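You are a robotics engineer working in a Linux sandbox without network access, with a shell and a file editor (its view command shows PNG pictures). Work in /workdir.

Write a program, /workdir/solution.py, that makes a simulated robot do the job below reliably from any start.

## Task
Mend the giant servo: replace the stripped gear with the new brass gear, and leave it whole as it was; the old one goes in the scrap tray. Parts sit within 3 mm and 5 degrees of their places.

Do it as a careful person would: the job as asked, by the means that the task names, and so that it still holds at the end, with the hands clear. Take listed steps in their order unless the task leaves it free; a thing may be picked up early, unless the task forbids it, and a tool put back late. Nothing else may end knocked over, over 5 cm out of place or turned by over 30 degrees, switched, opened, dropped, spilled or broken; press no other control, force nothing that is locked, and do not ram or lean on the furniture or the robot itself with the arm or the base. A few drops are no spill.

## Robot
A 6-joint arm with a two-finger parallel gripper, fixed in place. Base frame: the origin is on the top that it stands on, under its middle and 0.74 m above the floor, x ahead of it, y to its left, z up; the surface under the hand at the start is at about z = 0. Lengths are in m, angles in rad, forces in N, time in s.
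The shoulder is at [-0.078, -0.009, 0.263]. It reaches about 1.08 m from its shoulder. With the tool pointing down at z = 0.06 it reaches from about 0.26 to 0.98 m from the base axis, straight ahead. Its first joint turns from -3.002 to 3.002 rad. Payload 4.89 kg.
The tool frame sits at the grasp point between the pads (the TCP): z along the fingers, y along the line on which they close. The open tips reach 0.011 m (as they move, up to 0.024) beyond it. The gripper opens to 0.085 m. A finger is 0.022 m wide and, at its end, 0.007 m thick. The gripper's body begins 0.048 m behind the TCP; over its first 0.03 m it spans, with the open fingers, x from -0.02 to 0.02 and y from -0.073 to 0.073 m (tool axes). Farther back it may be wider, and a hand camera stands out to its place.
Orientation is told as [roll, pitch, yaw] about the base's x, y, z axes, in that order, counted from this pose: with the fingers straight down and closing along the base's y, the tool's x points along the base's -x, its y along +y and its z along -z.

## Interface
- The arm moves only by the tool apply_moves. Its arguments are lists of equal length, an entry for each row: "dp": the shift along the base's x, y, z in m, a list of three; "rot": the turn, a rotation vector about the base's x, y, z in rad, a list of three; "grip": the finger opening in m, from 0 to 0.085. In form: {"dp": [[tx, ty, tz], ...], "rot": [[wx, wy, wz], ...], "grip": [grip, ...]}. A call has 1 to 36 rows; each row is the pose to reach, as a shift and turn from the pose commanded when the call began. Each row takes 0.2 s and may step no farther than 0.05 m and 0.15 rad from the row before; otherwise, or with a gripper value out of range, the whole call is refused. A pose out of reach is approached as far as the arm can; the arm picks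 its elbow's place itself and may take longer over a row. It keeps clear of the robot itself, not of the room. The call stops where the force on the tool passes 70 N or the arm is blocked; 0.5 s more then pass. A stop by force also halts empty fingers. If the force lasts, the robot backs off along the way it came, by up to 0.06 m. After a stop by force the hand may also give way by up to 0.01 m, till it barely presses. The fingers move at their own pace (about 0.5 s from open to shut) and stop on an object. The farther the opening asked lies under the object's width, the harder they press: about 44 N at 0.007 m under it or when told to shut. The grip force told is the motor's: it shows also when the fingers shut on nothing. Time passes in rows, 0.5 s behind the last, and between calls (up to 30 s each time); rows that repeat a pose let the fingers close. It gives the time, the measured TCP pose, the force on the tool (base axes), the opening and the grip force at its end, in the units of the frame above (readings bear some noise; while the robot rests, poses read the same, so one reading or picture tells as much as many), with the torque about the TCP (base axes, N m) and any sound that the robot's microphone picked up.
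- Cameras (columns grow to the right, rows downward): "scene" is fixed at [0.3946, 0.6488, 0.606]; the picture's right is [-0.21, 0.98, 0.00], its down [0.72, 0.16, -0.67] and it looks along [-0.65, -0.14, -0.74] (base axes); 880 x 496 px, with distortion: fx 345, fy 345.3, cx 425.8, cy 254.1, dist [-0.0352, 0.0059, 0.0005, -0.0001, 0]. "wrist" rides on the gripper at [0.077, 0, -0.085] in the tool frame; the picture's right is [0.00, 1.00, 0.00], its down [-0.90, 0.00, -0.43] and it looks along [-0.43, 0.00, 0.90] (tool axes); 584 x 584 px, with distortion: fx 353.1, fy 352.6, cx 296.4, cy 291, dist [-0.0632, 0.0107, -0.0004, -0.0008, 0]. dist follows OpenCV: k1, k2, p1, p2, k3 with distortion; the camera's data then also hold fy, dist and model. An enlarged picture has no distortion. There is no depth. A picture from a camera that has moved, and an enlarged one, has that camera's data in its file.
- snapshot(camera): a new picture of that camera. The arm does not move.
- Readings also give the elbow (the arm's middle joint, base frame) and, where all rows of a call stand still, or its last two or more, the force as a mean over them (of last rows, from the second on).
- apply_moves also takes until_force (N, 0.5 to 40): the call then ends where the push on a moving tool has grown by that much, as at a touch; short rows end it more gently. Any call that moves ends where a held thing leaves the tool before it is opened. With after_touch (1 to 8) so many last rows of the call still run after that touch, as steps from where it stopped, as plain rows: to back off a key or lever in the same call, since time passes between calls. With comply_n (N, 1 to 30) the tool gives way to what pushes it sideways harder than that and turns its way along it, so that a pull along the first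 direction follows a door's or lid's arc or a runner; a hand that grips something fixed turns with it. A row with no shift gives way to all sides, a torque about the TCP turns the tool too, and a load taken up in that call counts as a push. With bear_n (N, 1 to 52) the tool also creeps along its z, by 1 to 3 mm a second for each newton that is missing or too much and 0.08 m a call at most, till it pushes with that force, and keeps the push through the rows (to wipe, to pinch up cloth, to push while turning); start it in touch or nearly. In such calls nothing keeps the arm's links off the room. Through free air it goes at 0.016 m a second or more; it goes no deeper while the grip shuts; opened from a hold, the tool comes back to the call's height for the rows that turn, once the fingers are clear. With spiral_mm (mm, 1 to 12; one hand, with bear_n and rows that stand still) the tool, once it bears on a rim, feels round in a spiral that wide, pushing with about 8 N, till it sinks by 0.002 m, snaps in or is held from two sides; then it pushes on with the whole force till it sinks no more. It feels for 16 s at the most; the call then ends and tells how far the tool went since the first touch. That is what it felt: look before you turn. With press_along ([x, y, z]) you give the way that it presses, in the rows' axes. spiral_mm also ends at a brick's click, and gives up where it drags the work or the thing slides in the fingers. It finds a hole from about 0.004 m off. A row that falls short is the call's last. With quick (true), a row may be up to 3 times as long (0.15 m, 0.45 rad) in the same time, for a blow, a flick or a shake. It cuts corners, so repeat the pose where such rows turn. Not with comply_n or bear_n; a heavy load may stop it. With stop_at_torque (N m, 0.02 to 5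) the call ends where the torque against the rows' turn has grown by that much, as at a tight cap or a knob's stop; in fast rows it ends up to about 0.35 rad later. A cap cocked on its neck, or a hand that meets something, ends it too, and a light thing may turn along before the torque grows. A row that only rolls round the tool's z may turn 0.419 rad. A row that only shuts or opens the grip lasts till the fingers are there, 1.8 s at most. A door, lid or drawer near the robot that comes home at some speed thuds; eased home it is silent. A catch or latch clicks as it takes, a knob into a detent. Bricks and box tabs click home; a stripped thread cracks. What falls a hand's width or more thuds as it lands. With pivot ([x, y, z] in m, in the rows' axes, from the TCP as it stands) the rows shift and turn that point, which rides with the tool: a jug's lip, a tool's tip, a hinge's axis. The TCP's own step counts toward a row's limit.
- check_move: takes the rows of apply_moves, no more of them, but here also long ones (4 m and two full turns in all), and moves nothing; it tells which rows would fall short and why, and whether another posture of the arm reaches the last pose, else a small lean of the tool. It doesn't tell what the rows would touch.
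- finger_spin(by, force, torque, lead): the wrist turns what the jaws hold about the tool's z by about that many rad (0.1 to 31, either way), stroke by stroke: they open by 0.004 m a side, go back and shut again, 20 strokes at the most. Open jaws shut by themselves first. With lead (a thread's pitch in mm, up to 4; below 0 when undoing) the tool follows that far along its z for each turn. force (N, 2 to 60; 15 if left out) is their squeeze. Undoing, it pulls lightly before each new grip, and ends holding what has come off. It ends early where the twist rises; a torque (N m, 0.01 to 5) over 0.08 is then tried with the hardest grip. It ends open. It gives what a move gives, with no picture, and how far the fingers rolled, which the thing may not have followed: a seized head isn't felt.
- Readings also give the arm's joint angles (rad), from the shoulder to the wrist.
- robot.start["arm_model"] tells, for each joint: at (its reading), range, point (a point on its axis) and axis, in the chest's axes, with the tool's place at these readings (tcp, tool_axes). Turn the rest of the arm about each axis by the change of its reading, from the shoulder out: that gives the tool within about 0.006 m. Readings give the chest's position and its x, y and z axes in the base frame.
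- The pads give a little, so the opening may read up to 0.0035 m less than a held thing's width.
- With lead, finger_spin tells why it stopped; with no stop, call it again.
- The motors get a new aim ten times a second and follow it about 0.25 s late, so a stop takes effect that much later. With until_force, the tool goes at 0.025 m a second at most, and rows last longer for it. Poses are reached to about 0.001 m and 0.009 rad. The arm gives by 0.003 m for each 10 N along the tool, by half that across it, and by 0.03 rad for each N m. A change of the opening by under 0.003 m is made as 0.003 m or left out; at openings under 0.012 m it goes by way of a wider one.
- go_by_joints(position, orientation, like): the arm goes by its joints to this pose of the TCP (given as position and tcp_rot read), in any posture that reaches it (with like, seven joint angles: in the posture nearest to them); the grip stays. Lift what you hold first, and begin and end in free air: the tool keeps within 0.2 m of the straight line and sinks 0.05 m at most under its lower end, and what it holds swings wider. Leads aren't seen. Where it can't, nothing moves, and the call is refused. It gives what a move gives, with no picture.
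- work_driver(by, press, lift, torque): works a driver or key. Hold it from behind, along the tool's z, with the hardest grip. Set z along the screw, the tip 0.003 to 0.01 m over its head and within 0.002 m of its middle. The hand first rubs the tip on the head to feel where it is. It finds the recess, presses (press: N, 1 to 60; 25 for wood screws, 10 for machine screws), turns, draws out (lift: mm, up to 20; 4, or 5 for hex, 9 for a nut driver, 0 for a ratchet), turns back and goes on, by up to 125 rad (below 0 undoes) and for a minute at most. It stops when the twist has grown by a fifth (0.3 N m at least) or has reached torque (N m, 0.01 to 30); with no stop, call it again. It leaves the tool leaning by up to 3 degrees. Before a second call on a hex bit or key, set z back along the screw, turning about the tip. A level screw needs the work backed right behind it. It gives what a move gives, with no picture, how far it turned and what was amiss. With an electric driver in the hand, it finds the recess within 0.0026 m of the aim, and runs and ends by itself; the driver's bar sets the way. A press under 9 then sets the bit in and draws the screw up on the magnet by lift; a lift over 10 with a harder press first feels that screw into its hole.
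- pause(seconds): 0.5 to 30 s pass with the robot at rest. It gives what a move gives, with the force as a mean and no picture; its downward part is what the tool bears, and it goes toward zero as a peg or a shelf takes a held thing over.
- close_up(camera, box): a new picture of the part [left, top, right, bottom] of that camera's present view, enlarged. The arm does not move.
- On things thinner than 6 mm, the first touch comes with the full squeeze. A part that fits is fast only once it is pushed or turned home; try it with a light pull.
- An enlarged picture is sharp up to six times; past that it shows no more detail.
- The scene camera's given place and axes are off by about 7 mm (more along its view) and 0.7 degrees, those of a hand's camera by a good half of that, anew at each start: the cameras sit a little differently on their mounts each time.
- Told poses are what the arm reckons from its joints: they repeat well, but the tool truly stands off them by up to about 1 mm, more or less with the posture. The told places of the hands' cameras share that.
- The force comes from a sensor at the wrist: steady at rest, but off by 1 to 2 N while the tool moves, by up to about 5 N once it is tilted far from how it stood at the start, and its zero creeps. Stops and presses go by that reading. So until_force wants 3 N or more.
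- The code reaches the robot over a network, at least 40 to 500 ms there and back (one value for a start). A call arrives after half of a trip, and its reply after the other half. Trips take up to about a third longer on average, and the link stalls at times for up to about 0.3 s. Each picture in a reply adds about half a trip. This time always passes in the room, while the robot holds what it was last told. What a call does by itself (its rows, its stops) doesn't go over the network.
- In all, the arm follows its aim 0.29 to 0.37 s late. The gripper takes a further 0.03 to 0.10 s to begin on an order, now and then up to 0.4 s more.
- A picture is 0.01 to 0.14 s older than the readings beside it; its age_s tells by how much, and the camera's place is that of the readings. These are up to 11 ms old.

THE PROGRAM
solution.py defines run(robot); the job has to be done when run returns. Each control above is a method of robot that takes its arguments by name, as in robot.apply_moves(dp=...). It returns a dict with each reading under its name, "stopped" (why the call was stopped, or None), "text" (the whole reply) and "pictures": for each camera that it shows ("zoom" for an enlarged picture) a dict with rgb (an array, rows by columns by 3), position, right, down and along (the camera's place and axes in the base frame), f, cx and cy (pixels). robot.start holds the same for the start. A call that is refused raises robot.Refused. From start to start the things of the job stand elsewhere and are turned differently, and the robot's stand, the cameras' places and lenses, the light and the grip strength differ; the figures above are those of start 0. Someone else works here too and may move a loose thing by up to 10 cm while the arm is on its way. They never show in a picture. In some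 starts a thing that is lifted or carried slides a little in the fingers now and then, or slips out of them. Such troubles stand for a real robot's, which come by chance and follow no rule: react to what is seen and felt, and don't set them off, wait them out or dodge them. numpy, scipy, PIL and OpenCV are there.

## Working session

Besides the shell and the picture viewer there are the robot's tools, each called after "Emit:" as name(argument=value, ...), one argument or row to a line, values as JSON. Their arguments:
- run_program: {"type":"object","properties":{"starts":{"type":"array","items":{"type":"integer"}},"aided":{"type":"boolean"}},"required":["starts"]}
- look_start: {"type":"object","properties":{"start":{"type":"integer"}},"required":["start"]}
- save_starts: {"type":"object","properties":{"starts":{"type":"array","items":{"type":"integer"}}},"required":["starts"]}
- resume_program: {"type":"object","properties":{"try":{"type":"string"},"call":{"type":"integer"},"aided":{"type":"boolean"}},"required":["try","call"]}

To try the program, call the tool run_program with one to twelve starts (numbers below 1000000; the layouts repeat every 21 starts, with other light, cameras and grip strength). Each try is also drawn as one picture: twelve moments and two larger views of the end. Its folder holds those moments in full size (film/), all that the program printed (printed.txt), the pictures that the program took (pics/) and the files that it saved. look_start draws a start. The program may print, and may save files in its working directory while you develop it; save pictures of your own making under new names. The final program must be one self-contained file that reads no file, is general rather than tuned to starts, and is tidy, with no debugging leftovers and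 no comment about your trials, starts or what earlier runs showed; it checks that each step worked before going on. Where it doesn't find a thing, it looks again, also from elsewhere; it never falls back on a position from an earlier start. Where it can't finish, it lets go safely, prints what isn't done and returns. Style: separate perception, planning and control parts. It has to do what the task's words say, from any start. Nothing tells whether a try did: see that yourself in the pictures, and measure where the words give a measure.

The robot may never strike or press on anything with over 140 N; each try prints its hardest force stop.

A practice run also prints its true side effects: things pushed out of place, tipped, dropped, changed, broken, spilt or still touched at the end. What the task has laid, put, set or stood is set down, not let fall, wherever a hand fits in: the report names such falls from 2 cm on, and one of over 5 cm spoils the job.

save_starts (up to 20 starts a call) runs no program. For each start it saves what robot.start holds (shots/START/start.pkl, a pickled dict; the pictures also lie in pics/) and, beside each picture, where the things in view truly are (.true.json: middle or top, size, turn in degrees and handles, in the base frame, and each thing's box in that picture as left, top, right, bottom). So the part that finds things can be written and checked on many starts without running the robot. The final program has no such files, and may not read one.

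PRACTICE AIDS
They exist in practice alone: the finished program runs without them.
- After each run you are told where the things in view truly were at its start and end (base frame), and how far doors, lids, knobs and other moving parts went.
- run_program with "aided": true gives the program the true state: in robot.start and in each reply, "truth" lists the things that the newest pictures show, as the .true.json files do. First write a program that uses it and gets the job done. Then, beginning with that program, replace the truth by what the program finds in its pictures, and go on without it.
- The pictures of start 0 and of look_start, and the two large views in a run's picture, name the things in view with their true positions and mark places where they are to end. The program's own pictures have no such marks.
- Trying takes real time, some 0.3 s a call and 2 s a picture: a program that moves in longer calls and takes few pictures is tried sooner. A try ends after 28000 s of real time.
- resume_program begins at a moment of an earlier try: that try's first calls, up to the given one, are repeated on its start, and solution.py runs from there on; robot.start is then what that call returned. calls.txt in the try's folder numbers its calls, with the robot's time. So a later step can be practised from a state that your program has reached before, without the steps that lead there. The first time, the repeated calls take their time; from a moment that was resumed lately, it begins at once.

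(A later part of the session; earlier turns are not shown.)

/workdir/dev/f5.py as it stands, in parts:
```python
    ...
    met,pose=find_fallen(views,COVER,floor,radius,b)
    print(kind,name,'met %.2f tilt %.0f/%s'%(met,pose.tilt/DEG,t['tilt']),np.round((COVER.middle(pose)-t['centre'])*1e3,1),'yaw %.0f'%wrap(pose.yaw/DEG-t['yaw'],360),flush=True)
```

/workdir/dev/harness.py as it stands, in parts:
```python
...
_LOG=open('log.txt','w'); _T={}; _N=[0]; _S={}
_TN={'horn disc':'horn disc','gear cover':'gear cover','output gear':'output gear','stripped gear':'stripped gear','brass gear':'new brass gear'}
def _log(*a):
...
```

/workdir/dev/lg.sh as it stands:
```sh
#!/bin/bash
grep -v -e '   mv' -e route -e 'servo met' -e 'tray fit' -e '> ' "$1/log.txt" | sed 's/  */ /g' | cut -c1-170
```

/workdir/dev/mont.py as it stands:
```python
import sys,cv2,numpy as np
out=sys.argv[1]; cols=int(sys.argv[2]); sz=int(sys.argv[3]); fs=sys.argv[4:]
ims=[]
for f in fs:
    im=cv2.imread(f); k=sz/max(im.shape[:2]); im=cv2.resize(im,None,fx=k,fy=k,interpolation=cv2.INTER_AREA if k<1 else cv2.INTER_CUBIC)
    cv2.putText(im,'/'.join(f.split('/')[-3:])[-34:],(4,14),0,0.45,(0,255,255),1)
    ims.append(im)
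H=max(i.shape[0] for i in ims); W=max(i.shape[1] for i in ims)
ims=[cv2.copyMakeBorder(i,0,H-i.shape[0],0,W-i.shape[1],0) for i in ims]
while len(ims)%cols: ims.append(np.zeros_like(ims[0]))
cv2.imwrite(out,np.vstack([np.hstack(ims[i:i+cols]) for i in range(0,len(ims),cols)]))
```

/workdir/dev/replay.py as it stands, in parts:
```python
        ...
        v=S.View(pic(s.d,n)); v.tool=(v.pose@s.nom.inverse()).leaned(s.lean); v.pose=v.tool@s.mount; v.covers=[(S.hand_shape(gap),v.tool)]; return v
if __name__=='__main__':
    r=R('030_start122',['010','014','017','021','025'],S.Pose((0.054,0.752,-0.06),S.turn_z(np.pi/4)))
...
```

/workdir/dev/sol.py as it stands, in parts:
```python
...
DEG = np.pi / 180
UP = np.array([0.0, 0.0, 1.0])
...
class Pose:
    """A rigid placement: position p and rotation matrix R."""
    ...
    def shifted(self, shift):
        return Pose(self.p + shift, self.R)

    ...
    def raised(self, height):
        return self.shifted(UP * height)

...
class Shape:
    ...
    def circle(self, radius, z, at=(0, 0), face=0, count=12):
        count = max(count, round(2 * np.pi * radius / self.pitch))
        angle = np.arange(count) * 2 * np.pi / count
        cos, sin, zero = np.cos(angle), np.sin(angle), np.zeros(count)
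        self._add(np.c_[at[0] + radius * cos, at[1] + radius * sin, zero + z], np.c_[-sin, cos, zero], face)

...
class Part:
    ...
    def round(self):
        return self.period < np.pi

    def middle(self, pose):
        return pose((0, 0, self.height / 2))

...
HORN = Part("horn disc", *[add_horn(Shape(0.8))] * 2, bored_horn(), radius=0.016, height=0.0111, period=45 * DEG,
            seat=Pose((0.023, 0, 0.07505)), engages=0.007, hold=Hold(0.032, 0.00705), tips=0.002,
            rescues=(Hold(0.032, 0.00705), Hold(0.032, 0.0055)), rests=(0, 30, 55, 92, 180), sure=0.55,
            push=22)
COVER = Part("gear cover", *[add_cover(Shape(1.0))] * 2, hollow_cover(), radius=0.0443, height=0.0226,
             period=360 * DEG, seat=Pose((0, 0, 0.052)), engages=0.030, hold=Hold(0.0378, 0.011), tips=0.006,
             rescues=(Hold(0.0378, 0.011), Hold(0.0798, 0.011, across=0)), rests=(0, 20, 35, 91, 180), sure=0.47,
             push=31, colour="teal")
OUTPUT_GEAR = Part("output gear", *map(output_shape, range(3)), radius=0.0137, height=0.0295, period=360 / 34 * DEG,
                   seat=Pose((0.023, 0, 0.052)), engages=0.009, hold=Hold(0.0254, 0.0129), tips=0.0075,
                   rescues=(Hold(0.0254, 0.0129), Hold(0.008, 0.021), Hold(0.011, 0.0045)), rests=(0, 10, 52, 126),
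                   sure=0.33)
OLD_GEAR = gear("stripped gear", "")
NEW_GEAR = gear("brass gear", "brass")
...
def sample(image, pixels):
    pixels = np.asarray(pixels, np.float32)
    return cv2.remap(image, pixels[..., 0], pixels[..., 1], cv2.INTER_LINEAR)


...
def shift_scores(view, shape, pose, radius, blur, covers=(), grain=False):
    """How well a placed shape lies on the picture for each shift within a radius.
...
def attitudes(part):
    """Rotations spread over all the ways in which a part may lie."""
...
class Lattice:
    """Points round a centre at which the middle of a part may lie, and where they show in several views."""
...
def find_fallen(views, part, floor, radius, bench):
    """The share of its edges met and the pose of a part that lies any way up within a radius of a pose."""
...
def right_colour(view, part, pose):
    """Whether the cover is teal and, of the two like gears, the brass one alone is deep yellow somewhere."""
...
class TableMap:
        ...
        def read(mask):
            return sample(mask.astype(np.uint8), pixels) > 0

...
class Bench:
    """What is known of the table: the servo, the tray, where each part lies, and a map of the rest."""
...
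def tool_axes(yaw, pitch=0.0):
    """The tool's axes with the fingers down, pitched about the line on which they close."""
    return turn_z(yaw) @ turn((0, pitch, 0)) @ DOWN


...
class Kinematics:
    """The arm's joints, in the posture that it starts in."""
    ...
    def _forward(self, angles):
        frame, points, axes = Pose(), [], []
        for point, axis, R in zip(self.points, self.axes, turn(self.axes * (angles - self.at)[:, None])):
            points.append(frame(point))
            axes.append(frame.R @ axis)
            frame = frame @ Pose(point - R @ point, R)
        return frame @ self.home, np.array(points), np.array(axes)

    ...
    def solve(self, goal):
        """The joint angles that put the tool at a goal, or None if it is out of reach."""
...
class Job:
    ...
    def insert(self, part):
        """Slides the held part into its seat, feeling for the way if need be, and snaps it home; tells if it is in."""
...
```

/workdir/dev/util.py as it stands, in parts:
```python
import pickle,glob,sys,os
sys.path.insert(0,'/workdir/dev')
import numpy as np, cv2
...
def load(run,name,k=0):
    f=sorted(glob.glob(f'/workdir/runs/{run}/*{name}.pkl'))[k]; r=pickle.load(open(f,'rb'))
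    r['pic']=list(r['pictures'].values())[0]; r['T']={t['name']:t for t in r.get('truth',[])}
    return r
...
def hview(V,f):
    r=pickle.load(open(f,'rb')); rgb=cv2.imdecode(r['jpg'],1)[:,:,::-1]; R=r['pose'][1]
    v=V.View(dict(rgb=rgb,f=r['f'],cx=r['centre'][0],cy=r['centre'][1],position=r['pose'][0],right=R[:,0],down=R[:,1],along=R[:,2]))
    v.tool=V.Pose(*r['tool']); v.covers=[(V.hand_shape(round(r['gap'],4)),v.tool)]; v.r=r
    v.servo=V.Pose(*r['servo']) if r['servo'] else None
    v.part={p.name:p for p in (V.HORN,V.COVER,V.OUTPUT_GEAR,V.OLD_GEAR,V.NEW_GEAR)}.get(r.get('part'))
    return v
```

```bash
cd /workdir; dev/lg.sh runs/031_start4 | grep -v CHECK | sed -n '/INJECT/,$p' | grep -v 'met 0\.[01]' | head -30; echo; dev/lg.sh runs/031_start18 | grep -v CHECK | awk '$1>330' | grep -v 'met 0\.[012]' | cut -c1-150 | head -90
```

```text
 152.9 INJECT stripped gear row 2 of 3 fast [148.1 -2.99 135.03]
 152.9 TROUBLE the stripped gear slipped out of the fingers [([0.694, -0.722, -0.049], 128)] [ 689. -718.5 74.9]
 202.8 fallen 29 stripped gear met 0.22 at [ 5. 0. 56.4] r 0.008 err [-148.11 -15.94 50.28] yaw -3.0 tilt 80.6/128 9.3s
 225.8 fallen 32 stripped gear met 0.24 at [ 0. 0. 56.4] r 0.045 err [-193.14 -3.85 58.86] yaw 3.4 tilt 40.4/128 9.7s
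 377.0 fallen 50 stripped gear met 0.26 at [72.14 0.56 -0. ] r 0.045 err [-29.11 3.74 12.06] yaw 2.9 tilt 75.8/128 9.0s
 451.2 fallen 59 stripped gear met 0.21 at [232.17 80.49 -0.01] r 0.045 err [75.64 28.28 9.57] yaw 2.2 tilt 81.1/128 10.4s
 501.6 fallen 65 stripped gear met 0.26 at [312.14 0.46 -0.01] r 0.045 err [153.35 37.82 -0.67] yaw 1.2 tilt 111.2/128 9.9s
 550.7 fallen 71 stripped gear met 0.22 at [152.21 160.53 -0.01] r 0.045 err [ 22.85 210.23 4.62] yaw 0.8 tilt 63.6/128 10.4s
 700.9 fallen 89 stripped gear met 0.21 at [ 72.21 160.56 -0. ] r 0.045 err [-50.97 205.71 -0.41] yaw -2.5 tilt 113.4/128 9.5s
 807.9 fallen 102 stripped gear met 0.21 at [ 5. 0. 56.4] r 0.008 err [-147.8 -15.98 50.67] yaw -0.8 tilt 78.4/128 7.7s
 830.5 fallen 105 stripped gear met 0.25 at [ 0. 0. 56.4] r 0.045 err [-192.92 -3.15 57.61] yaw -2.5 tilt 35.7/128 9.3s
 976.0 fallen 123 stripped gear met 0.23 at [72.14 0.56 -0. ] r 0.045 err [-31.49 3.35 16.56] yaw 2.2 tilt 74.1/128 8.1s
 999.4 fallen 126 stripped gear met 0.21 at [152.17 80.53 -0.01] r 0.045 err [-7.96 36.19 -3.84] yaw 4.7 tilt 100.1/128 8.1s
1094.4 fallen 138 stripped gear met 0.25 at [312.14 0.46 -0.01] r 0.045 err [152.46 37.64 -0.2 ] yaw 4.8 tilt 111.8/128 9.9s
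1143.2 fallen 144 stripped gear met 0.24 at [152.21 160.53 -0.01] r 0.045 err [ 22.2 213.21 -0.27] yaw 2.7 tilt 115.7/128 9.3s
1267.6 fallen 159 stripped gear met 0.22 at [ 72.21 160.56 -0. ] r 0.045 err [-51.35 205.34 -0.47] yaw -1.7 tilt 113.7/128 9.6s
1349.1 fallen 169 stripped gear met 0.20 at [ 5. 0. 56.4] r 0.008 err [-148.1 -16.23 49.08] yaw -2.3 tilt 82.9/128 8.0s
1371.0 fallen 172 stripped gear met 0.24 at [ 0. 0. 56.4] r 0.045 err [-193.16 -3.37 59.43] yaw 2.2 tilt 48.1/128 9.8s
1495.0 fallen 187 stripped gear met 0.23 at [232.14 0.49 -0.01] r 0.045 err [ 44.2 -25.74 -1.91] yaw -4.2 tilt 78.2/128 10.0s
1520.4 fallen 190 stripped gear met 0.21 at [72.14 0.56 -0. ] r 0.045 err [-26.12 7.32 2.18] yaw -2.8 tilt 80.7/128 8.8s
1568.4 fallen 196 stripped gear met 0.22 at [ 72.11 -79.44 -0. ] r 0.045 err [-128.26 -37.28 -3.1 ] yaw -3.7 tilt 92.9/128 8.8s
1641.3 fallen 205 stripped gear met 0.25 at [312.14 0.46 -0.01] r 0.045 err [153.46 38.93 -1.46] yaw -5.6 tilt 110.1/128 10.0s
1834.7 fallen 229 stripped gear met 0.22 at [ 72.21 160.56 -0. ] r 0.045 err [-51.5 205.13 0.68] yaw -4.6 tilt 115.4/128 9.2s
1859.1 TROUBLE the stripped gear is not to be seen [([0.694, -0.722, -0.049], 128)] [ 532.8 -561.9 100.2]

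 343.0 = height_over_seat 6.5 lat [ 3.48 -10.12 6.52] 0.0s
 344.2 = height_over_seat 6.3 lat [ 3.26 -10.48 6.32] 0.0s
 348.3 SHORT time_s: 348.3 ; position: [0.3982, -0.341, 0.1338] ; tcp_rot: [-0.031, -0.03, -0.867] ; force: [0.0, -0.4, -0.3] ; mean force: [-0.25, -0
 348.3 INJECT gear cover row 8 of 12 fast [ 2.63 -2.51 134.28]
 348.3 TROUBLE the gear cover slipped out of the fingers [([0.402, -0.348, 0.069], 8)] [ 398.2 -341. 133.8]
 365.7 fallen 60 gear cover met 0.85 at [21.99 -3.06 0. ] r 0.03 err [0.01 0.16 0.47] yaw 0.4 tilt 8.4/8 13.2s
 382.5 rest 62 gear cover met 0.81 r 0.02 shift [-0.13 -0.04 -0.02] err [-0.03 0.08 0.45] yaw 0.4 tilt 8.6/8 0.3s
 382.5 = choose_grip (78, 4, 0.0798) 0.1s
 388.8 rest 63 gear cover met 0.86 r 0.008 shift [ 0.06 0.28 -0.18] err [-0.21 0.28 0.27] yaw 0.4 tilt 8.4/8 0.2s
 399.1 = choose_spot (array([-112.72, 141.75, -0. ]), 0, 'pitch', -4, 'tilt', 0) 0.0s
 403.3 SHORT time_s: 403.3 ; position: [0.4531, -0.2268, 0.1341] ; tcp_rot: [-0.01, 0.005, -0.552] ; force: [0.3, -0.7, 0.2] ; mean force: [0.3, -0.72
 403.3 INJECT gear cover row 8 of 15 fast [-38.96 117.19 134.58]
 403.3 TROUBLE the gear cover slipped out of the fingers [([0.427, -0.228, 0.011], 0)] [ 453.1 -226.8 134.1]
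 420.7 fallen 67 gear cover met 0.89 at [-56.74 98.44 -0. ] r 0.03 err [-0. 0.08 -0.03] yaw 0.5 tilt 0.2/0 13.1s
 437.3 rest 69 gear cover met 0.88 r 0.02 shift [-0.23 0.34 0.27] err [-0.39 0.14 0.24] yaw 0.5 tilt 0.2/0 0.4s
 437.3 = choose_grip (-75, 0, 0.0378) 0.0s
 445.6 rest 70 gear cover met 0.86 r 0.008 shift [-0.18 -0.06 0.05] err [-0.48 0.02 0.29] yaw 0.5 tilt 0.2/0 0.6s
 459.2 held 71 gear cover met 0.82 shift [-0.01 0.08 -0.01] turn 0.1 tilt 0.2 err [-0.05 -0.2 -0.2 ] yaw -0.1 tilt 0.2/0 0.4s
 462.8 INJECT gear cover row 3 of 5 fast [ 0.3 0.12 115.48]
 462.8 TROUBLE the gear cover slipped out of the fingers [([0.401, -0.341, 0.069], 8)] [ 398.4 -337.5 115. ]
 481.4 fallen 75 gear cover met 0.82 at [16.2 0.81 0. ] r 0.03 err [-0.4 -0.22 -0.07] yaw -0.5 tilt 8.4/8 13.3s
 498.3 rest 77 gear cover met 0.79 r 0.02 shift [ 0.17 -0.09 -0.14] err [-0.19 -0.19 -0.21] yaw -0.5 tilt 8.3/8 0.3s
 498.3 = choose_grip (63, 4, 0.0798) 0.1s
 504.1 rest 78 gear cover met 0.86 r 0.008 shift [0.06 0.06 0.07] err [-0.22 -0.1 -0.14] yaw -0.5 tilt 8.3/8 0.3s
 514.3 = choose_spot (array([-112.72, 141.75, -0. ]), 0, 'pitch', -3, 'tilt', 0) 0.0s
 545.3 fallen 83 gear cover met 0.88 at [-111.7 142.64 -0. ] r 0.03 err [-0.62 0.29 0.02] yaw 0.1 tilt 0.0/0 13.9s
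 562.8 rest 85 gear cover met 0.87 r 0.02 shift [0.03 0.14 0.5 ] err [-0.7 0.42 0.52] yaw 0.1 tilt 0.1/0 0.5s
 562.8 = choose_grip (-90, 0, 0.0378) 0.0s
 571.5 rest 86 gear cover met 0.84 r 0.008 shift [-0.11 0.09 -0.15] err [-0.82 0.39 0.37] yaw 0.0 tilt 0.0/0 0.7s
 582.1 SHORT time_s: 582.1 ; position: [0.4156, -0.1709, 0.1343] ; tcp_rot: [0.0, 0.002, -2.232] ; force: [0.2, -0.8, 0.2] ; mean force: [0.13, -0.79,
 582.1 INJECT gear cover row 1 of 18 fast [-104.96 130.39 134.78]
 582.1 TROUBLE the gear cover slipped out of the fingers [([0.418, -0.157, 0.011], 0)] [ 415.6 -170.9 134.3]
 601.2 fallen 90 gear cover met 0.89 at [-111.34 143.82 -0. ] r 0.03 err [-0.13 -0.36 0.2 ] yaw -0.2 tilt 0.2/0 13.3s
 618.2 rest 92 gear cover met 0.88 r 0.02 shift [-0.01 0.12 0.16] err [-0.19 -0.29 0.37] yaw -0.1 tilt 0.0/0 0.6s
 618.2 = choose_grip (-89, 0, 0.0378) 0.0s
 626.9 rest 93 gear cover met 0.86 r 0.008 shift [-0.05 0.27 -0.2 ] err [-0.42 -0.14 0.17] yaw -0.2 tilt 0.1/0 0.6s
 640.8 held 94 gear cover met 0.82 shift [-0.18 0.05 -0.13] turn 0.2 tilt 0.1 err [-0.41 0.86 0.6 ] yaw 0.3 tilt 0.0/0 0.3s
 644.4 = height_over_seat 27.1 lat [ 0.42 -0.68 27.1 ] 0.0s
 644.4 held 95 gear cover met 0.78 shift [ 0.01 -0.03 0.01] turn -0.0 tilt 0.1 err [-0.31 0.02 0.39] yaw 0.3 tilt 0.1/0 0.4s
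 644.4 = height_over_seat 27.1 lat [ 0.42 -0.71 27.09] 0.0s
 654.6 = height_over_seat 20.7 lat [-1.31 2.99 20.7 ] 0.0s
 655.7 = height_over_seat 20.3 lat [ 0.02 2.97 20.31] 0.0s
 658.2 = choose_spot (array([-148.64, -49.06, -0. ]), 0, 'pitch', 0, 'tilt', 0) 0.1s
 666.2 held 97 gear cover met 0.86 shift [-0.05 0.08 -0.04] turn 0.1 tilt 0.2 err [-0.6 0.41 0.23] yaw 0.1 tilt 0.2/0 0.4s
 674.5 rest 98 gear cover met 0.91 r 0.008 shift [ 0.08 -0.23 -0.03] err [-0.15 0.56 0.2 ] yaw 0.0 tilt 0.0/0 0.7s
 674.5 TROUBLE the gear cover did not go into its place [([0.257, -0.268, 0.011], 0)] [ 257.5 -267.6 60.2]
 692.4 fallen 102 gear cover met 0.87 at [-149.45 -50.1 -0. ] r 0.03 err [0.16 0.56 0.2 ] yaw 0.0 tilt 0.1/0 13.6s
 709.4 rest 104 gear cover met 0.84 r 0.02 shift [-0.1 0.05 -0.01] err [0.05 0.52 0.2 ] yaw 0.0 tilt 0.1/0 0.5s
 709.4 = choose_grip (0, 0, 0.0378) 0.0s
 716.1 rest 105 gear cover met 0.91 r 0.008 shift [-0.22 -0. 0.04] err [-0.09 0.37 0.24] yaw 0.0 tilt 0.1/0 0.8s
 728.7 held 106 gear cover met 0.82 shift [-0.05 0.05 -0.04] turn 0.0 tilt 0.1 err [ 0.11 0.29 -0.22] yaw 0.0 tilt 0.0/0 0.4s
 732.6 = height_over_seat 20.9 lat [ 1.03 -0.74 20.88] 0.0s
 732.6 held 107 gear cover met 0.79 shift [ 0.03 -0.03 0.02] turn -0.2 tilt 0.4 err [-0.42 0.74 0.16] yaw -0.3 tilt 0.5/0 0.4s
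 732.6 = height_over_seat 20.9 lat [ 1. -0.77 20.86] 0.0s
 738.9 = height_over_seat 3.8 lat [ 1.81 -5.92 3.77] 0.0s
 740.1 = height_over_seat 3.7 lat [ 1.96 -6. 3.67] 0.0s
 743.4 = choose_spot (array([-134.08, 92.32, -0. ]), 0, 'pitch', 0, 'tilt', 0) 0.0s
 751.4 held 109 gear cover met 0.88 shift [-0.06 -0.01 -0.04] turn 0.2 tilt 0.3 err [-0.56 0.25 -0. ] yaw 0.0 tilt 0.4/0 0.3s
 759.7 rest 110 gear cover met 0.90 r 0.008 shift [-0.23 -0.11 -0.39] err [-0.02 0.01 0.11] yaw 0.0 tilt 0.1/0 0.6s
 759.7 TROUBLE the gear cover did not go into its place [([0.368, -0.177, 0.011], 0)] [ 368. -177.2 60. ]
 777.0 fallen 114 gear cover met 0.86 at [-134.7 92.75 -0. ] r 0.03 err [0.21 0.06 0.29] yaw 0.1 tilt 0.3/0 12.8s
 793.4 rest 116 gear cover met 0.84 r 0.02 shift [-0.08 -0.12 0.09] err [ 0.26 -0.03 0.38] yaw -0.0 tilt 0.2/0 0.5s
 793.4 = choose_grip (0, 0, 0.0378) 0.0s
 799.6 rest 117 gear cover met 0.89 r 0.008 shift [-0.23 0.33 -0.02] err [-0.1 0.05 0.36] yaw 0.0 tilt 0.1/0 0.7s
 812.1 held 118 gear cover met 0.81 shift [-0.09 0.03 -0.07] turn 0.0 tilt 0.1 err [-1.23 0.12 0.02] yaw 0.0 tilt 0.1/0 0.4s
 816.2 = height_over_seat 16.5 lat [ 0.23 -0.35 16.52] 0.0s
 816.2 held 119 gear cover met 0.78 shift [ 0.02 -0.04 0.01] turn 0.0 tilt 0.1 err [-0.49 0.34 0.81] yaw 0.0 tilt 0.1/0 0.5s
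 816.2 = height_over_seat 16.5 lat [ 0.21 -0.39 16.51] 0.0s
 822.0 = height_over_seat 4.4 lat [-0.52 0.6 4.41] 0.0s
 823.2 = height_over_seat 4.3 lat [-0.66 0.55 4.31] 0.0s
 826.5 = choose_spot (array([-148.64, -49.06, -0. ]), 0, 'pitch', 0, 'tilt', 0) 0.1s
 834.8 held 121 gear cover met 0.71 shift [-5.11 3.11 -5.96] turn -179.9 tilt 17.2 err [ 0.02 -0.04 -0.72] yaw -178.9 tilt 17.0/17 0.3s
 839.4 TROUBLE the gear cover did not touch down where it should [([0.258, -0.268, 0.023], 16)] [ 256.2 -265.8 34.5]
 845.7 = choose_spot (array([-155.56, 0.45, -0. ]), 0, 'pitch', 6, 'tilt', 16) 0.0s
 853.5 held 123 gear cover met 0.74 shift [-0. -0.9 0.06] turn 179.9 tilt 2.4 err [-0.57 0.15 -0.12] yaw 0.1 tilt 13.7/16 0.4s
 857.4 TROUBLE the gear cover did not touch down where it should [([0.288, -0.228, 0.023], 16)] [ 286.1 -225.4 34.6]
 862.5 = choose_spot (array([-155.56, 0.45, -0. ]), 0, 'pitch', 6, 'tilt', 14) 0.0s
 870.4 held 125 gear cover met 0.74 shift [-0.01 -0.07 -0.01] turn 0.2 tilt 0.3 err [ 0. -0.04 -0.13] yaw 0.2 tilt 13.3/16 0.3s
 874.1 TROUBLE the gear cover did not touch down where it should [([0.288, -0.227, 0.023], 16)] [ 286.3 -225. 34.9]
 879.2 = choose_spot (array([-155.56, 0.45, -0. ]), 0, 'pitch', 6, 'tilt', 13) 0.0s
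 887.1 held 127 gear cover met 0.76 shift [0.01 0.01 0.01] turn 0.1 tilt 0.1 err [ 0.41 -0.15 -0.14] yaw -0.3 tilt 13.2/16 0.3s
 890.9 TROUBLE the gear cover did not touch down where it should [([0.288, -0.227, 0.023], 16)] [ 286.5 -225.2 34.9]
 896.0 = choose_spot (array([-155.56, 0.45, -0. ]), 0, 'pitch', 6, 'tilt', 13) 0.0s
 903.9 held 129 gear cover met 0.76 shift [0.01 0.02 0.01] turn 0.1 tilt 0.1 err [ 0.36 -0.02 -0.44] yaw -0.2 tilt 13.3/16 0.4s
```

```bash
cd /workdir; dev/lg.sh runs/031_start4 | grep -v CHECK | sed -n '/INJECT/,$p' | head -14; grep 'tray fit' runs/031_start4/log.txt | head -8; cd runs/031_start4; ls *fal* | head -12 | tr '\n' ' '; python3 ../../dev/mont.py /tmp/a.png 4 330 $(ls 02[3-6]_*.jpg | head -8)
```

```text
 152.9 INJECT stripped gear row 2 of 3 fast [148.1 -2.99 135.03]
 152.9 TROUBLE the stripped gear slipped out of the fingers [([0.694, -0.722, -0.049], 128)] [ 689. -718.5 74.9]
 172.6 fallen 26 stripped gear met 0.15 at [182.18 10.26 3.97] r 0.05 err [-23.93 -2.79 8.07] yaw 0.4 tilt 44.0/128 14.9s
 202.8 fallen 29 stripped gear met 0.22 at [ 5. 0. 56.4] r 0.008 err [-148.11 -15.94 50.28] yaw -3.0 tilt 80.6/128 9.3s
 225.8 fallen 32 stripped gear met 0.24 at [ 0. 0. 56.4] r 0.045 err [-193.14 -3.85 58.86] yaw 3.4 tilt 40.4/128 9.7s
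 250.3 fallen 35 stripped gear met 0.00 at [ 71.12 -98.72 -0. ] r 0.03 err [ -80.57 -101.49 -4.37] yaw 0.1 tilt 169.4/128 11.1s
 276.9 fallen 38 stripped gear met 0.18 at [316.75 -19.42 -0.01] r 0.03 err [152.08 -18.73 -1.58] yaw -4.6 tilt 77.1/128 9.9s
 302.1 fallen 41 stripped gear met 0.17 at [152.14 0.53 -0.01] r 0.045 err [-23.63 -2.87 7.83] yaw 1.8 tilt 72.2/128 10.2s
 327.3 fallen 44 stripped gear met 0.14 at [152.11 -79.47 -0.01] r 0.045 err [-17.97 -34.5 17.83] yaw -4.3 tilt 49.5/128 9.2s
 351.8 fallen 47 stripped gear met 0.17 at [232.14 0.49 -0.01] r 0.045 err [73.21 39.83 7.45] yaw 5.4 tilt 60.3/128 10.0s
 377.0 fallen 50 stripped gear met 0.26 at [72.14 0.56 -0. ] r 0.045 err [-29.11 3.74 12.06] yaw 2.9 tilt 75.8/128 9.0s
 401.2 fallen 53 stripped gear met 0.17 at [152.17 80.53 -0.01] r 0.045 err [-14.02 35. -0.93] yaw 3.0 tilt 105.2/128 9.5s
 425.9 fallen 56 stripped gear met 0.11 at [ 72.11 -79.44 -0. ] r 0.045 err [-124.98 -38.09 2.91] yaw -2.6 tilt 114.2/128 9.7s
 451.2 fallen 59 stripped gear met 0.21 at [232.17 80.49 -0.01] r 0.045 err [75.64 28.28 9.57] yaw 2.2 tilt 81.1/128 10.4s
   8.2 tray fit 0.94 [  0.92  -0.03 -10.79] 0.3s
  29.4 tray fit 0.93 [ -1.47   1.24 -11.14] 0.3s
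  45.9 tray fit 0.00 None 0.0s
  80.4 tray fit 0.00 None 0.0s
 114.5 tray fit 0.16 [ -4.11  -3.19 -11.13] 0.3s
 148.3 tray fit 0.88 [ -3.93   5.81 -11.09] 0.3s
 160.4 tray fit 0.92 [ -1.74   0.42 -11.16] 0.3s
 763.2 tray fit 0.91 [ -2.79  -0.51 -11.15] 0.3s
026_fal0.jpg 026_fal0.pkl 026_fal1.jpg 026_fal1.pkl 026_fal2.jpg 026_fal2.pkl 029_fal0.jpg 029_fal0.pkl 029_fal1.jpg 029_fal1.pkl 029_fal2.jpg 029_fal2.pkl 
```

View /tmp/a.png

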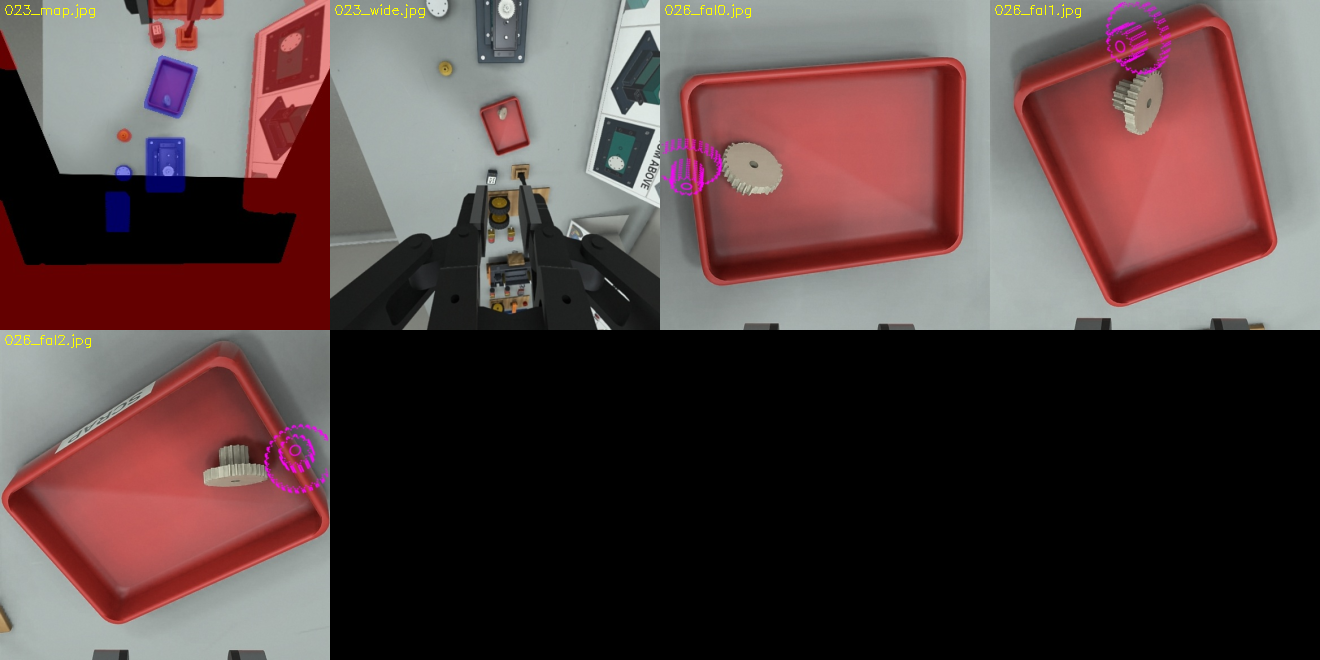

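```bash
cd /workdir/dev; cat > /tmp/d.py <<'EOF'
import sys,time; sys.path.insert(0,'/workdir/dev')
from util import *
import sol as V
from sol import *
P={p.name:p for p in (HORN,COVER,OUTPUT_GEAR,OLD_GEAR,NEW_GEAR)}
j='/workdir/runs/031_start4/026_fal0.pkl'
views=[hview(V,j.replace('fal0','fal%d'%i)) for i in range(3)]; r=views[0].r; part=views[0].part
floor,radius=Pose(*r['guess']),r['radius']
b=Bench(views[0].servo); b.places={P[a]:Pose(p,R) for a,p,R in r['bodies'] if a!=part.name}; b.tray=floor.raised(-0.004)
c=np.array(r['truth']['stripped gear']['centre'])
lattice = Lattice(views, part, floor.p + UP * (0.006 + 0.45 * part.radius), radius, 0.005 + 0.5 * part.radius,0.045 * part.radius)
res=sorted(map(lattice.best, attitudes(part)), key=lambda item: -item[0])
for s,p in res[:8]: print('%.2f'%s,'tilt %.0f'%(p.tilt/DEG),(part.middle(p)-c)*1e3)
print([(i,round(s,2),round(p.tilt/DEG)) for i,(s,p) in enumerate(res) if np.linalg.norm(part.middle(p)-c)<0.006][:5])
met,pose=find_fallen(views,part,Pose((*c[:2],floor.p[2])),0.008,b); print(met,pose.tilt/DEG,(part.middle(pose)-c)*1e3,[right_colour(v,part,pose) for v in views])
EOF
python3 /tmp/d.py; cd ..; dev/lg.sh runs/031_start16 | grep -v CHECK | awk '$1>500' | grep -v 'met 0\.[012]' | cut -c1-190 | head -70
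```

```text
59.94 tilt 45 [-11.739  17.754  -1.767]
57.81 tilt 45 [-25.073  14.421  -0.101]
53.21 tilt 60 [-10.073  17.754  -6.767]
53.14 tilt 60 [-31.739  14.421   6.566]
51.88 tilt 75 [-23.406  16.088   4.899]
51.77 tilt 75 [-40.073  -5.579  -1.767]
51.65 tilt 75 [-30.073  12.754  -0.101]
51.63 tilt 60 [ 1.594 19.421 -6.767]
[(71, 35.43, 135), (75, 34.62, 120), (117, 28.8, 135), (137, 25.6, 165), (151, 23.31, 150)]
0.5155595573939974 127.72539167503486 [-1.081 -0.497 -0.069] [np.True_, np.True_, np.True_]
 503.6 fallen 73 output gear met 0.54 at [-107.51 58.71 -0. ] r 0.03 err [ 0.59 0.03 -0.42] yaw 0.6 tilt 89.5/90 11.8s
 518.8 rest 75 output gear met 0.49 r 0.02 shift [ 0.28 -0.32 -1.03] err [ 1.02 -0.01 -1.51] yaw 1.0 tilt 89.7/90 0.6s
 518.8 = choose_nudge (array([-133.95, 65.25, 32. ]), array([30. , -0.36, 0. ]), 0) 3.9s
 542.8 TROUBLE there is no way to grip the output gear [([0.244, -0.382, 0.011], 126)] [ 227.9 -359.6 135.6]
 556.4 fallen 79 output gear met 0.47 at [-76.05 60.61 -0. ] r 0.03 err [ 1.02 0.5 -0.87] yaw 3.1 tilt 125.0/126 13.6s
 573.4 rest 81 output gear met 0.48 r 0.02 shift [-0.64 -0.73 0.33] err [ 1.03 -0.55 -0.67] yaw 3.6 tilt 125.6/126 0.6s
 573.4 = choose_grip (-84, 4, 0.0254) 0.5s
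 582.8 rest 82 output gear met 0.55 r 0.008 shift [-0.19 -0.41 -1.05] err [ 0.98 -0.48 -0.99] yaw 5.3 tilt 122.1/126 0.7s
 591.0 = choose_spot (array([-155.72, -12.27, -0. ]), 100, 'pitch', 1, 'tilt', 126) 0.0s
 595.2 SHORT time_s: 595.2 ; position: [0.1908, -0.3945, 0.135] ; tcp_rot: [0.066, -0.051, -1.342] ; force: [-0.3, -0.7, 0.2] ; mean force: [-0.36, -0.5, 0.38] ; torque: 
 595.2 INJECT output gear row 8 of 18 fast [-105.95 13.9 134.99]
 595.2 TROUBLE the output gear slipped out of the fingers [([0.123, -0.764, 0.013], 90)] [ 190.8 -394.5 135. ]
 909.6 TROUBLE the arm did not get there (stopped in row 20: the arm was blocked (upper arm on something outside); the commanded pose is now the measured one) [] [ 56.3 -
1200.7 TROUBLE the arm did not get there (stopped in row 20: the arm was blocked (upper arm on something outside); the commanded pose is now the measured one) [] [ 125.6 
1510.0 TROUBLE the arm did not get there (stopped in row 19: the arm was blocked (upper arm on something outside); the commanded pose is now the measured one) [] [ 56. -3
1821.1 TROUBLE the arm did not get there (stopped in row 19: the arm was blocked (upper arm on something outside); the commanded pose is now the measured one) [] [ 57. -3
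2131.7 TROUBLE the arm did not get there (stopped in row 20: the arm was blocked (upper arm on something outside); the commanded pose is now the measured one) [] [ 56.8 -
```

```bash
cd /workdir/dev; cat > f6.py <<'EOF'
# rank of the first right start in the coarse search, for several peak rules
import sys,time; sys.path.insert(0,'/workdir/dev')
from util import *
import sol as V
from sol import *
cv2.setNumThreads(1)
P={p.name:p for p in (HORN,COVER,OUTPUT_GEAR,OLD_GEAR,NEW_GEAR)}
def jobs():
    seen=set()
    for f in sorted(glob.glob('/workdir/runs/0[23]*/*_fal0.pkl')):
        r=pickle.load(open(f,'rb')); t=r['truth'].get(r['part'].replace('brass','new brass'))
        if not t: continue
        c=np.array(t['centre']); d=np.abs(c-r['guess'][0])
        key=(f.split('/')[-2],r['part'],tuple(c))
        if d[:2].max()<r['radius']-0.002 and d[2]<0.022 and key not in seen and t['tilt']>6:
            seen.add(key); yield f,t
RULES=[(0,0),(0.35,0.5),(0.35,0.8),(0.6,0.5),(0.6,0.8)]
if __name__=='__main__':
  for f,t in list(jobs())[int(sys.argv[1])::2]:
    views=[hview(V,f.replace('fal0','fal%d'%i)) for i in range(3)]; r=views[0].r; part=views[0].part; c=np.array(t['centre'])
    floor,radius=Pose(*r['guess']),r['radius']
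    L=Lattice(views,part,floor.p+UP*(0.006+0.45*part.radius),radius,0.005+0.5*part.radius,(0.045 if part.round else 0.08)*part.radius)
    res=[[] for _ in RULES]
    for R in attitudes(part):
        pose=Pose(L.centre-R[:,2]*part.height/2,R); tot=[0]*len(RULES)
        for view,shifts in zip(views,L.shifts):
            sc,stride=shift_scores(view,part.fallen,pose,L.radius,L.blur,grain=True); cache={}
            for i,(k,w) in enumerate(RULES):
                s=sc
                if k:
                    if k not in cache:
                        n=int(k*part.radius/L.blur); ring=cv2.circle(np.zeros((2*n+1,)*2,np.uint8),(n,n),n,1); cache[k]=cv2.dilate(sc,ring)
                    s=sc-w*cache[k]
                tot[i]=tot[i]+sample(s,shifts/stride+len(sc)//2)
        for i,T in enumerate(tot): res[i].append((float(T.max()),pose.shifted(L.points.reshape(-1,3)[T.argmax()]-L.centre)))
    out=[]
    for rr in res:
        starts=[]
        for _,pose in sorted(rr,key=lambda x:-x[0]):
            if len(starts)<60 and all(pose.R[:,2]@o.R[:,2]<np.cos(25*DEG) or np.linalg.norm(part.middle(pose)-part.middle(o))>part.radius/2 for o in starts): starts.append(pose)
        out.append(next((i for i,p in enumerate(starts) if np.linalg.norm(part.middle(p)-c)<0.35*part.radius and (abs(p.tilt/DEG-t['tilt'])<20 or not part.round and abs(180-p.tilt/DEG-t['tilt'])<20)),99))
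    print(f.split('/')[-2],f.split('/')[-1][:3],part.name[:6],t['tilt'],out,flush=True)
EOF
(python3 f6.py 0 > /tmp/f6a.txt 2>&1 &) ; timeout 560 python3 f6.py 1 > /tmp/f6b.txt 2>&1; sleep 10; cat /tmp/f6a.txt /tmp/f6b.txt | wc -l;  cat /tmp/f6a.txt /tmp/f6b.txt | grep -v '\[[012], [012], [012], [012], [012]\]'
```

```text
103
022_start0 017 gear c 180 [99, 99, 99, 99, 99]
031_start9 107 gear c 180 [99, 99, 99, 99, 99]
022_start0 156 gear c 180 [1, 2, 3, 0, 0]
028_start10 054 brass  128 [24, 1, 1, 99, 99]
031_start4 026 stripp 128 [40, 18, 0, 7, 0]
```

```bash
cd /workdir; grep -e 'blocked' runs/031_start16/log.txt | grep -e '   mv' -e SHORT | cut -c1-520 | head -4; grep -h SHORT runs/031_start16/log.txt | head -1 | cut -c1-700; python3 - <<'EOF'
import pickle,glob,numpy as np
for f in sorted(glob.glob('/workdir/shots/*/start.pkl'))[:24]:
    s=pickle.load(open(f,'rb')); print(f.split('/')[-2],s['position'],s['joint angles'][:4],end=' | ')
print(s['arm_model'])
EOF
```

```text
 909.6    mv 22 [-22.85  72.93 112.85] {} p [0.0563, -0.3094, 0.2468] F [0.1, -0.7, 0.1] gap 0.036 ['stopped in row 20: the arm was blocked (upper arm on something outside']
1200.7    mv 22 [-159.93  320.04   50.01] {} p [0.1256, -0.2898, 0.2015] F [0.0, -1.2, 0.2] gap 0.036 ['stopped in row 20: the arm was blocked (upper arm on something outside']
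1510.0    mv 22 [-22.73  72.79 112.91] {} p [0.056, -0.3094, 0.246] F [0.5, -1.7, -0.7] gap 0.036 ['stopped in row 19: the arm was blocked (upper arm on something outside']
1821.1    mv 22 [-22.79  72.81 112.88] {} p [0.057, -0.3093, 0.2461] F [0.4, -1.4, -1.2] gap 0.036 ['stopped in row 19: the arm was blocked (upper arm on something outside']
  48.4 SHORT time_s: 48.4 ; position: [0.3068, -0.3785, 0.1344] ; tcp_rot: [-0.003, 0.007, -0.771] ; force: [0.3, 0.0, 0.0] ; mean force: [0.24, -0.21, -0.23] ; torque: [0.0, 0.02, -0.02] ; finger_gap: 0.0199 ; grip_force: 0.0 ; joint angles: [-1.29, 0.199, 0.0, 2.253, 2.449, 1.578, -0.52] ; elbow: [0.0899, -0.0791, 0.68] ; joints allow a turn about the tool's z of: [3.491, -2.443] ; chest position: [-0.0001, 0.0002, 0.2632] ; chest axes: [[1.0, 0.0, 0.0], [0.0, 1.0, 0.0], [0.0, 0.0, 1.0]]
0 [-0.1078, 0.5013, 0.3748] [1.635, 0.059, 0.0, 1.693] | 1 [0.528, 0.3701, 0.287] [0.442, 0.278, 0.0, 1.665] | 10 [0.3197, -0.4396, 0.3144] [-1.304, 0.054, 0.0, 1.859] | 107 [0.4072, -0.371, 0.22] [-1.087, 0.155, 0.0, 2.016] | 11 [0.3182, 0.4697, 0.2687] [0.817, 0.157, 0.0, 1.868] | 111 [0.0618, -0.4271, 0.2393] [-1.885, -0.066, 0.0, 2.19] | 12 [0.5867, -0.1739, 0.2593] [-0.562, 0.211, 0.0, 1.829] | 13 [0.4546, 0.4062, 0.2989] [0.562, 0.197, 0.0, 1.735] | 14 [0.3244, -0.3767, 0.2559] [-1.255, -0.007, 0.0, 2.084] | 15 [-0.1378, 0.3625, 0.3089] [1.738, -0.188, 0.0, 2.096] | 16 [-0.0376, -0.5589, 0.2686] [-1.981, 0.229, 0.0, 1.78] | 17 [0.2227, 0.4741, 0.2286] [0.969, 0.129, 0.0, 2.019] | 18 [0.0599, -0.5919, 0.2968] [-1.799, 0.258, 0.0, 1.665] | 19 [0.0661, -0.5581, 0.2924] [-1.803, 0.185, 0.0, 1.768] | 2 [0.4787, -0.3672, 0.2375] [-0.962, 0.239, 0.0, 1.857] | 3 [0.1224, -0.4911, 0.2784] [-1.717, 0.052, 0.0, 1.96] | 4 [0.2123, -0.3932, 0.2197] [-1.524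, -0.047, 0.0, 2.231] | 5 [0.6237, 0.0718, 0.3407] [-0.112, 0.173, 0.0, 1.653] | 6 [0.4582, -0.0577, 0.3115] [-0.482, -0.22, 0.0, 2.114] | 7 [0.441, -0.3543, 0.2625] [-1.009, 0.129, 0.0, 1.918] | 8 [0.2891, -0.3718, 0.2386] [-1.33, -0.04, 0.0, 2.168] | 9 [0.4546, -0.332, 0.2659] [-0.963, 0.113, 0.0, 1.927] | {'at': [-0.9629, 0.1138, 0.0, 1.92615, 2.03977, 1.5694, -0.96499], 'range': [[-2.96706, 2.96706], [-1.65806, 1.95477], [0.0, 0.0], [0.03491, 2.86234], [-1.15192, 4.76475], [-2.96706, 2.96706], [-3.05433, 3.05433]], 'point': [[0.06, 0.0, 0.0], [0.1733, 0.0788, 0.0], [0.1733, 0.0788, 0.0], [0.0933, -0.0356, 0.4223], [0.293, -0.3226, 0.245], [0.3973, -0.2501, 0.245], [0.4545, -0.332, 0.145]], 'axis': [[0.0, 0.0, 1.0], [0.8208, 0.5712, 0.0], [0.0, 0.0, 0.0], [0.8208, 0.5712, 0.0], [-0.8208, -0.5712, 0.0], [-0.5712, 0.8208, 0.0003], [0.001, 0.0011, -1.0]], 'slides': [False, False, False, False, False, False, False], 'tcp': [0.4546, -0.3319, 0.0029], 'tool_axes': [[-1.0, -0.0022, -0.001], [-0.0022, 1.0, 0.0011], [0.001, 0.0011, -1.0]]}
```

```bash
cd /workdir/dev; cat > /tmp/k.py <<'EOF'
import sys,re,glob,pickle; sys.path.insert(0,'/workdir/dev')
from sol import *
np.set_printoptions(precision=2,suppress=True,linewidth=170)
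K=Kinematics(pickle.load(open('/workdir/shots/16/start.pkl','rb')))
print(K.low,K.high)
for p in ([0.0563,-0.3094,0.2468],[0.1256,-0.2898,0.2015]):
    a=K.solve(Pose(p,tool_axes(-0.78))); print(a, K._forward(a)[1][2])
for z in (0.01,0.135,0.16,0.25,0.33,0.46):
    print(z,[ (lambda a: None if a is None else round(a[1],2))(K.solve(Pose((0,-r,z),tool_axes(-0.78)))) for r in (0.28,0.31,0.34,0.37,0.40,0.43,0.46)])
for d in sorted(glob.glob('/workdir/runs/029*')+glob.glob('/workdir/runs/021*')+glob.glob('/workdir/runs/031*')):
    P=np.array([eval(m) for m in re.findall(r' p (\[[^]]*\])',open(d+'/log.txt').read())]); r=np.hypot(P[:,0],P[:,1]); i=r.argmin(); print(d[-12:],'%.3f z %.2f'%(r[i],P[i,2]),end='; ')
EOF
python3 /tmp/k.py
```

```text
[-2.77 -1.46  0.23 -0.95 -2.77 -2.85] [2.77 1.75 2.66 4.56 2.77 2.85]
[-2.03 -0.43  2.43  1.99  1.57 -1.25] [0.15 0.16 0.65]
[-1.82 -0.4   2.54  2.14  1.57 -1.04] [0.11 0.16 0.65]
0.01 [None, None, np.float64(0.46), np.float64(0.48), np.float64(0.5), np.float64(0.52), np.float64(0.55)]
0.135 [None, np.float64(-0.14), np.float64(-0.05), np.float64(0.03), np.float64(0.1), np.float64(0.16), np.float64(0.22)]
0.16 [np.float64(-0.33), np.float64(-0.22), np.float64(-0.13), np.float64(-0.04), np.float64(0.03), np.float64(0.1), np.float64(0.17)]
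0.25 [np.float64(-0.53), np.float64(-0.42), np.float64(-0.32), np.float64(-0.23), np.float64(-0.14), np.float64(-0.06), np.float64(0.01)]
0.33 [np.float64(-0.59), np.float64(-0.49), np.float64(-0.4), np.float64(-0.31), np.float64(-0.23), np.float64(-0.15), np.float64(-0.07)]
0.46 [np.float64(-0.57), np.float64(-0.49), np.float64(-0.41), np.float64(-0.34), np.float64(-0.26), np.float64(-0.19), np.float64(-0.11)]
021_start107 0.551 z 0.22; 021_start113 0.584 z 0.24; 021_start114 0.616 z 0.29; 021_start115 0.535 z 0.23; 021_start116 0.461 z 0.14; 021_start117 0.515 z 0.24; 021_start118 0.369 z 0.03; 021_start119 0.496 z 0.23; s/029_start1 0.376 z 0.33; /029_start12 0.612 z 0.26; s/029_start3 0.506 z 0.28; s/029_start7 0.566 z 0.26; /031_start10 0.544 z 0.31; /031_start15 0.388 z 0.31; /031_start16 0.312 z 0.16; /031_start18 0.364 z 0.13; s/031_start2 0.598 z 0.11; s/031_start4 0.447 z 0.22; s/031_start6 0.462 z 0.31; s/031_start9 0.563 z 0.27; 
```

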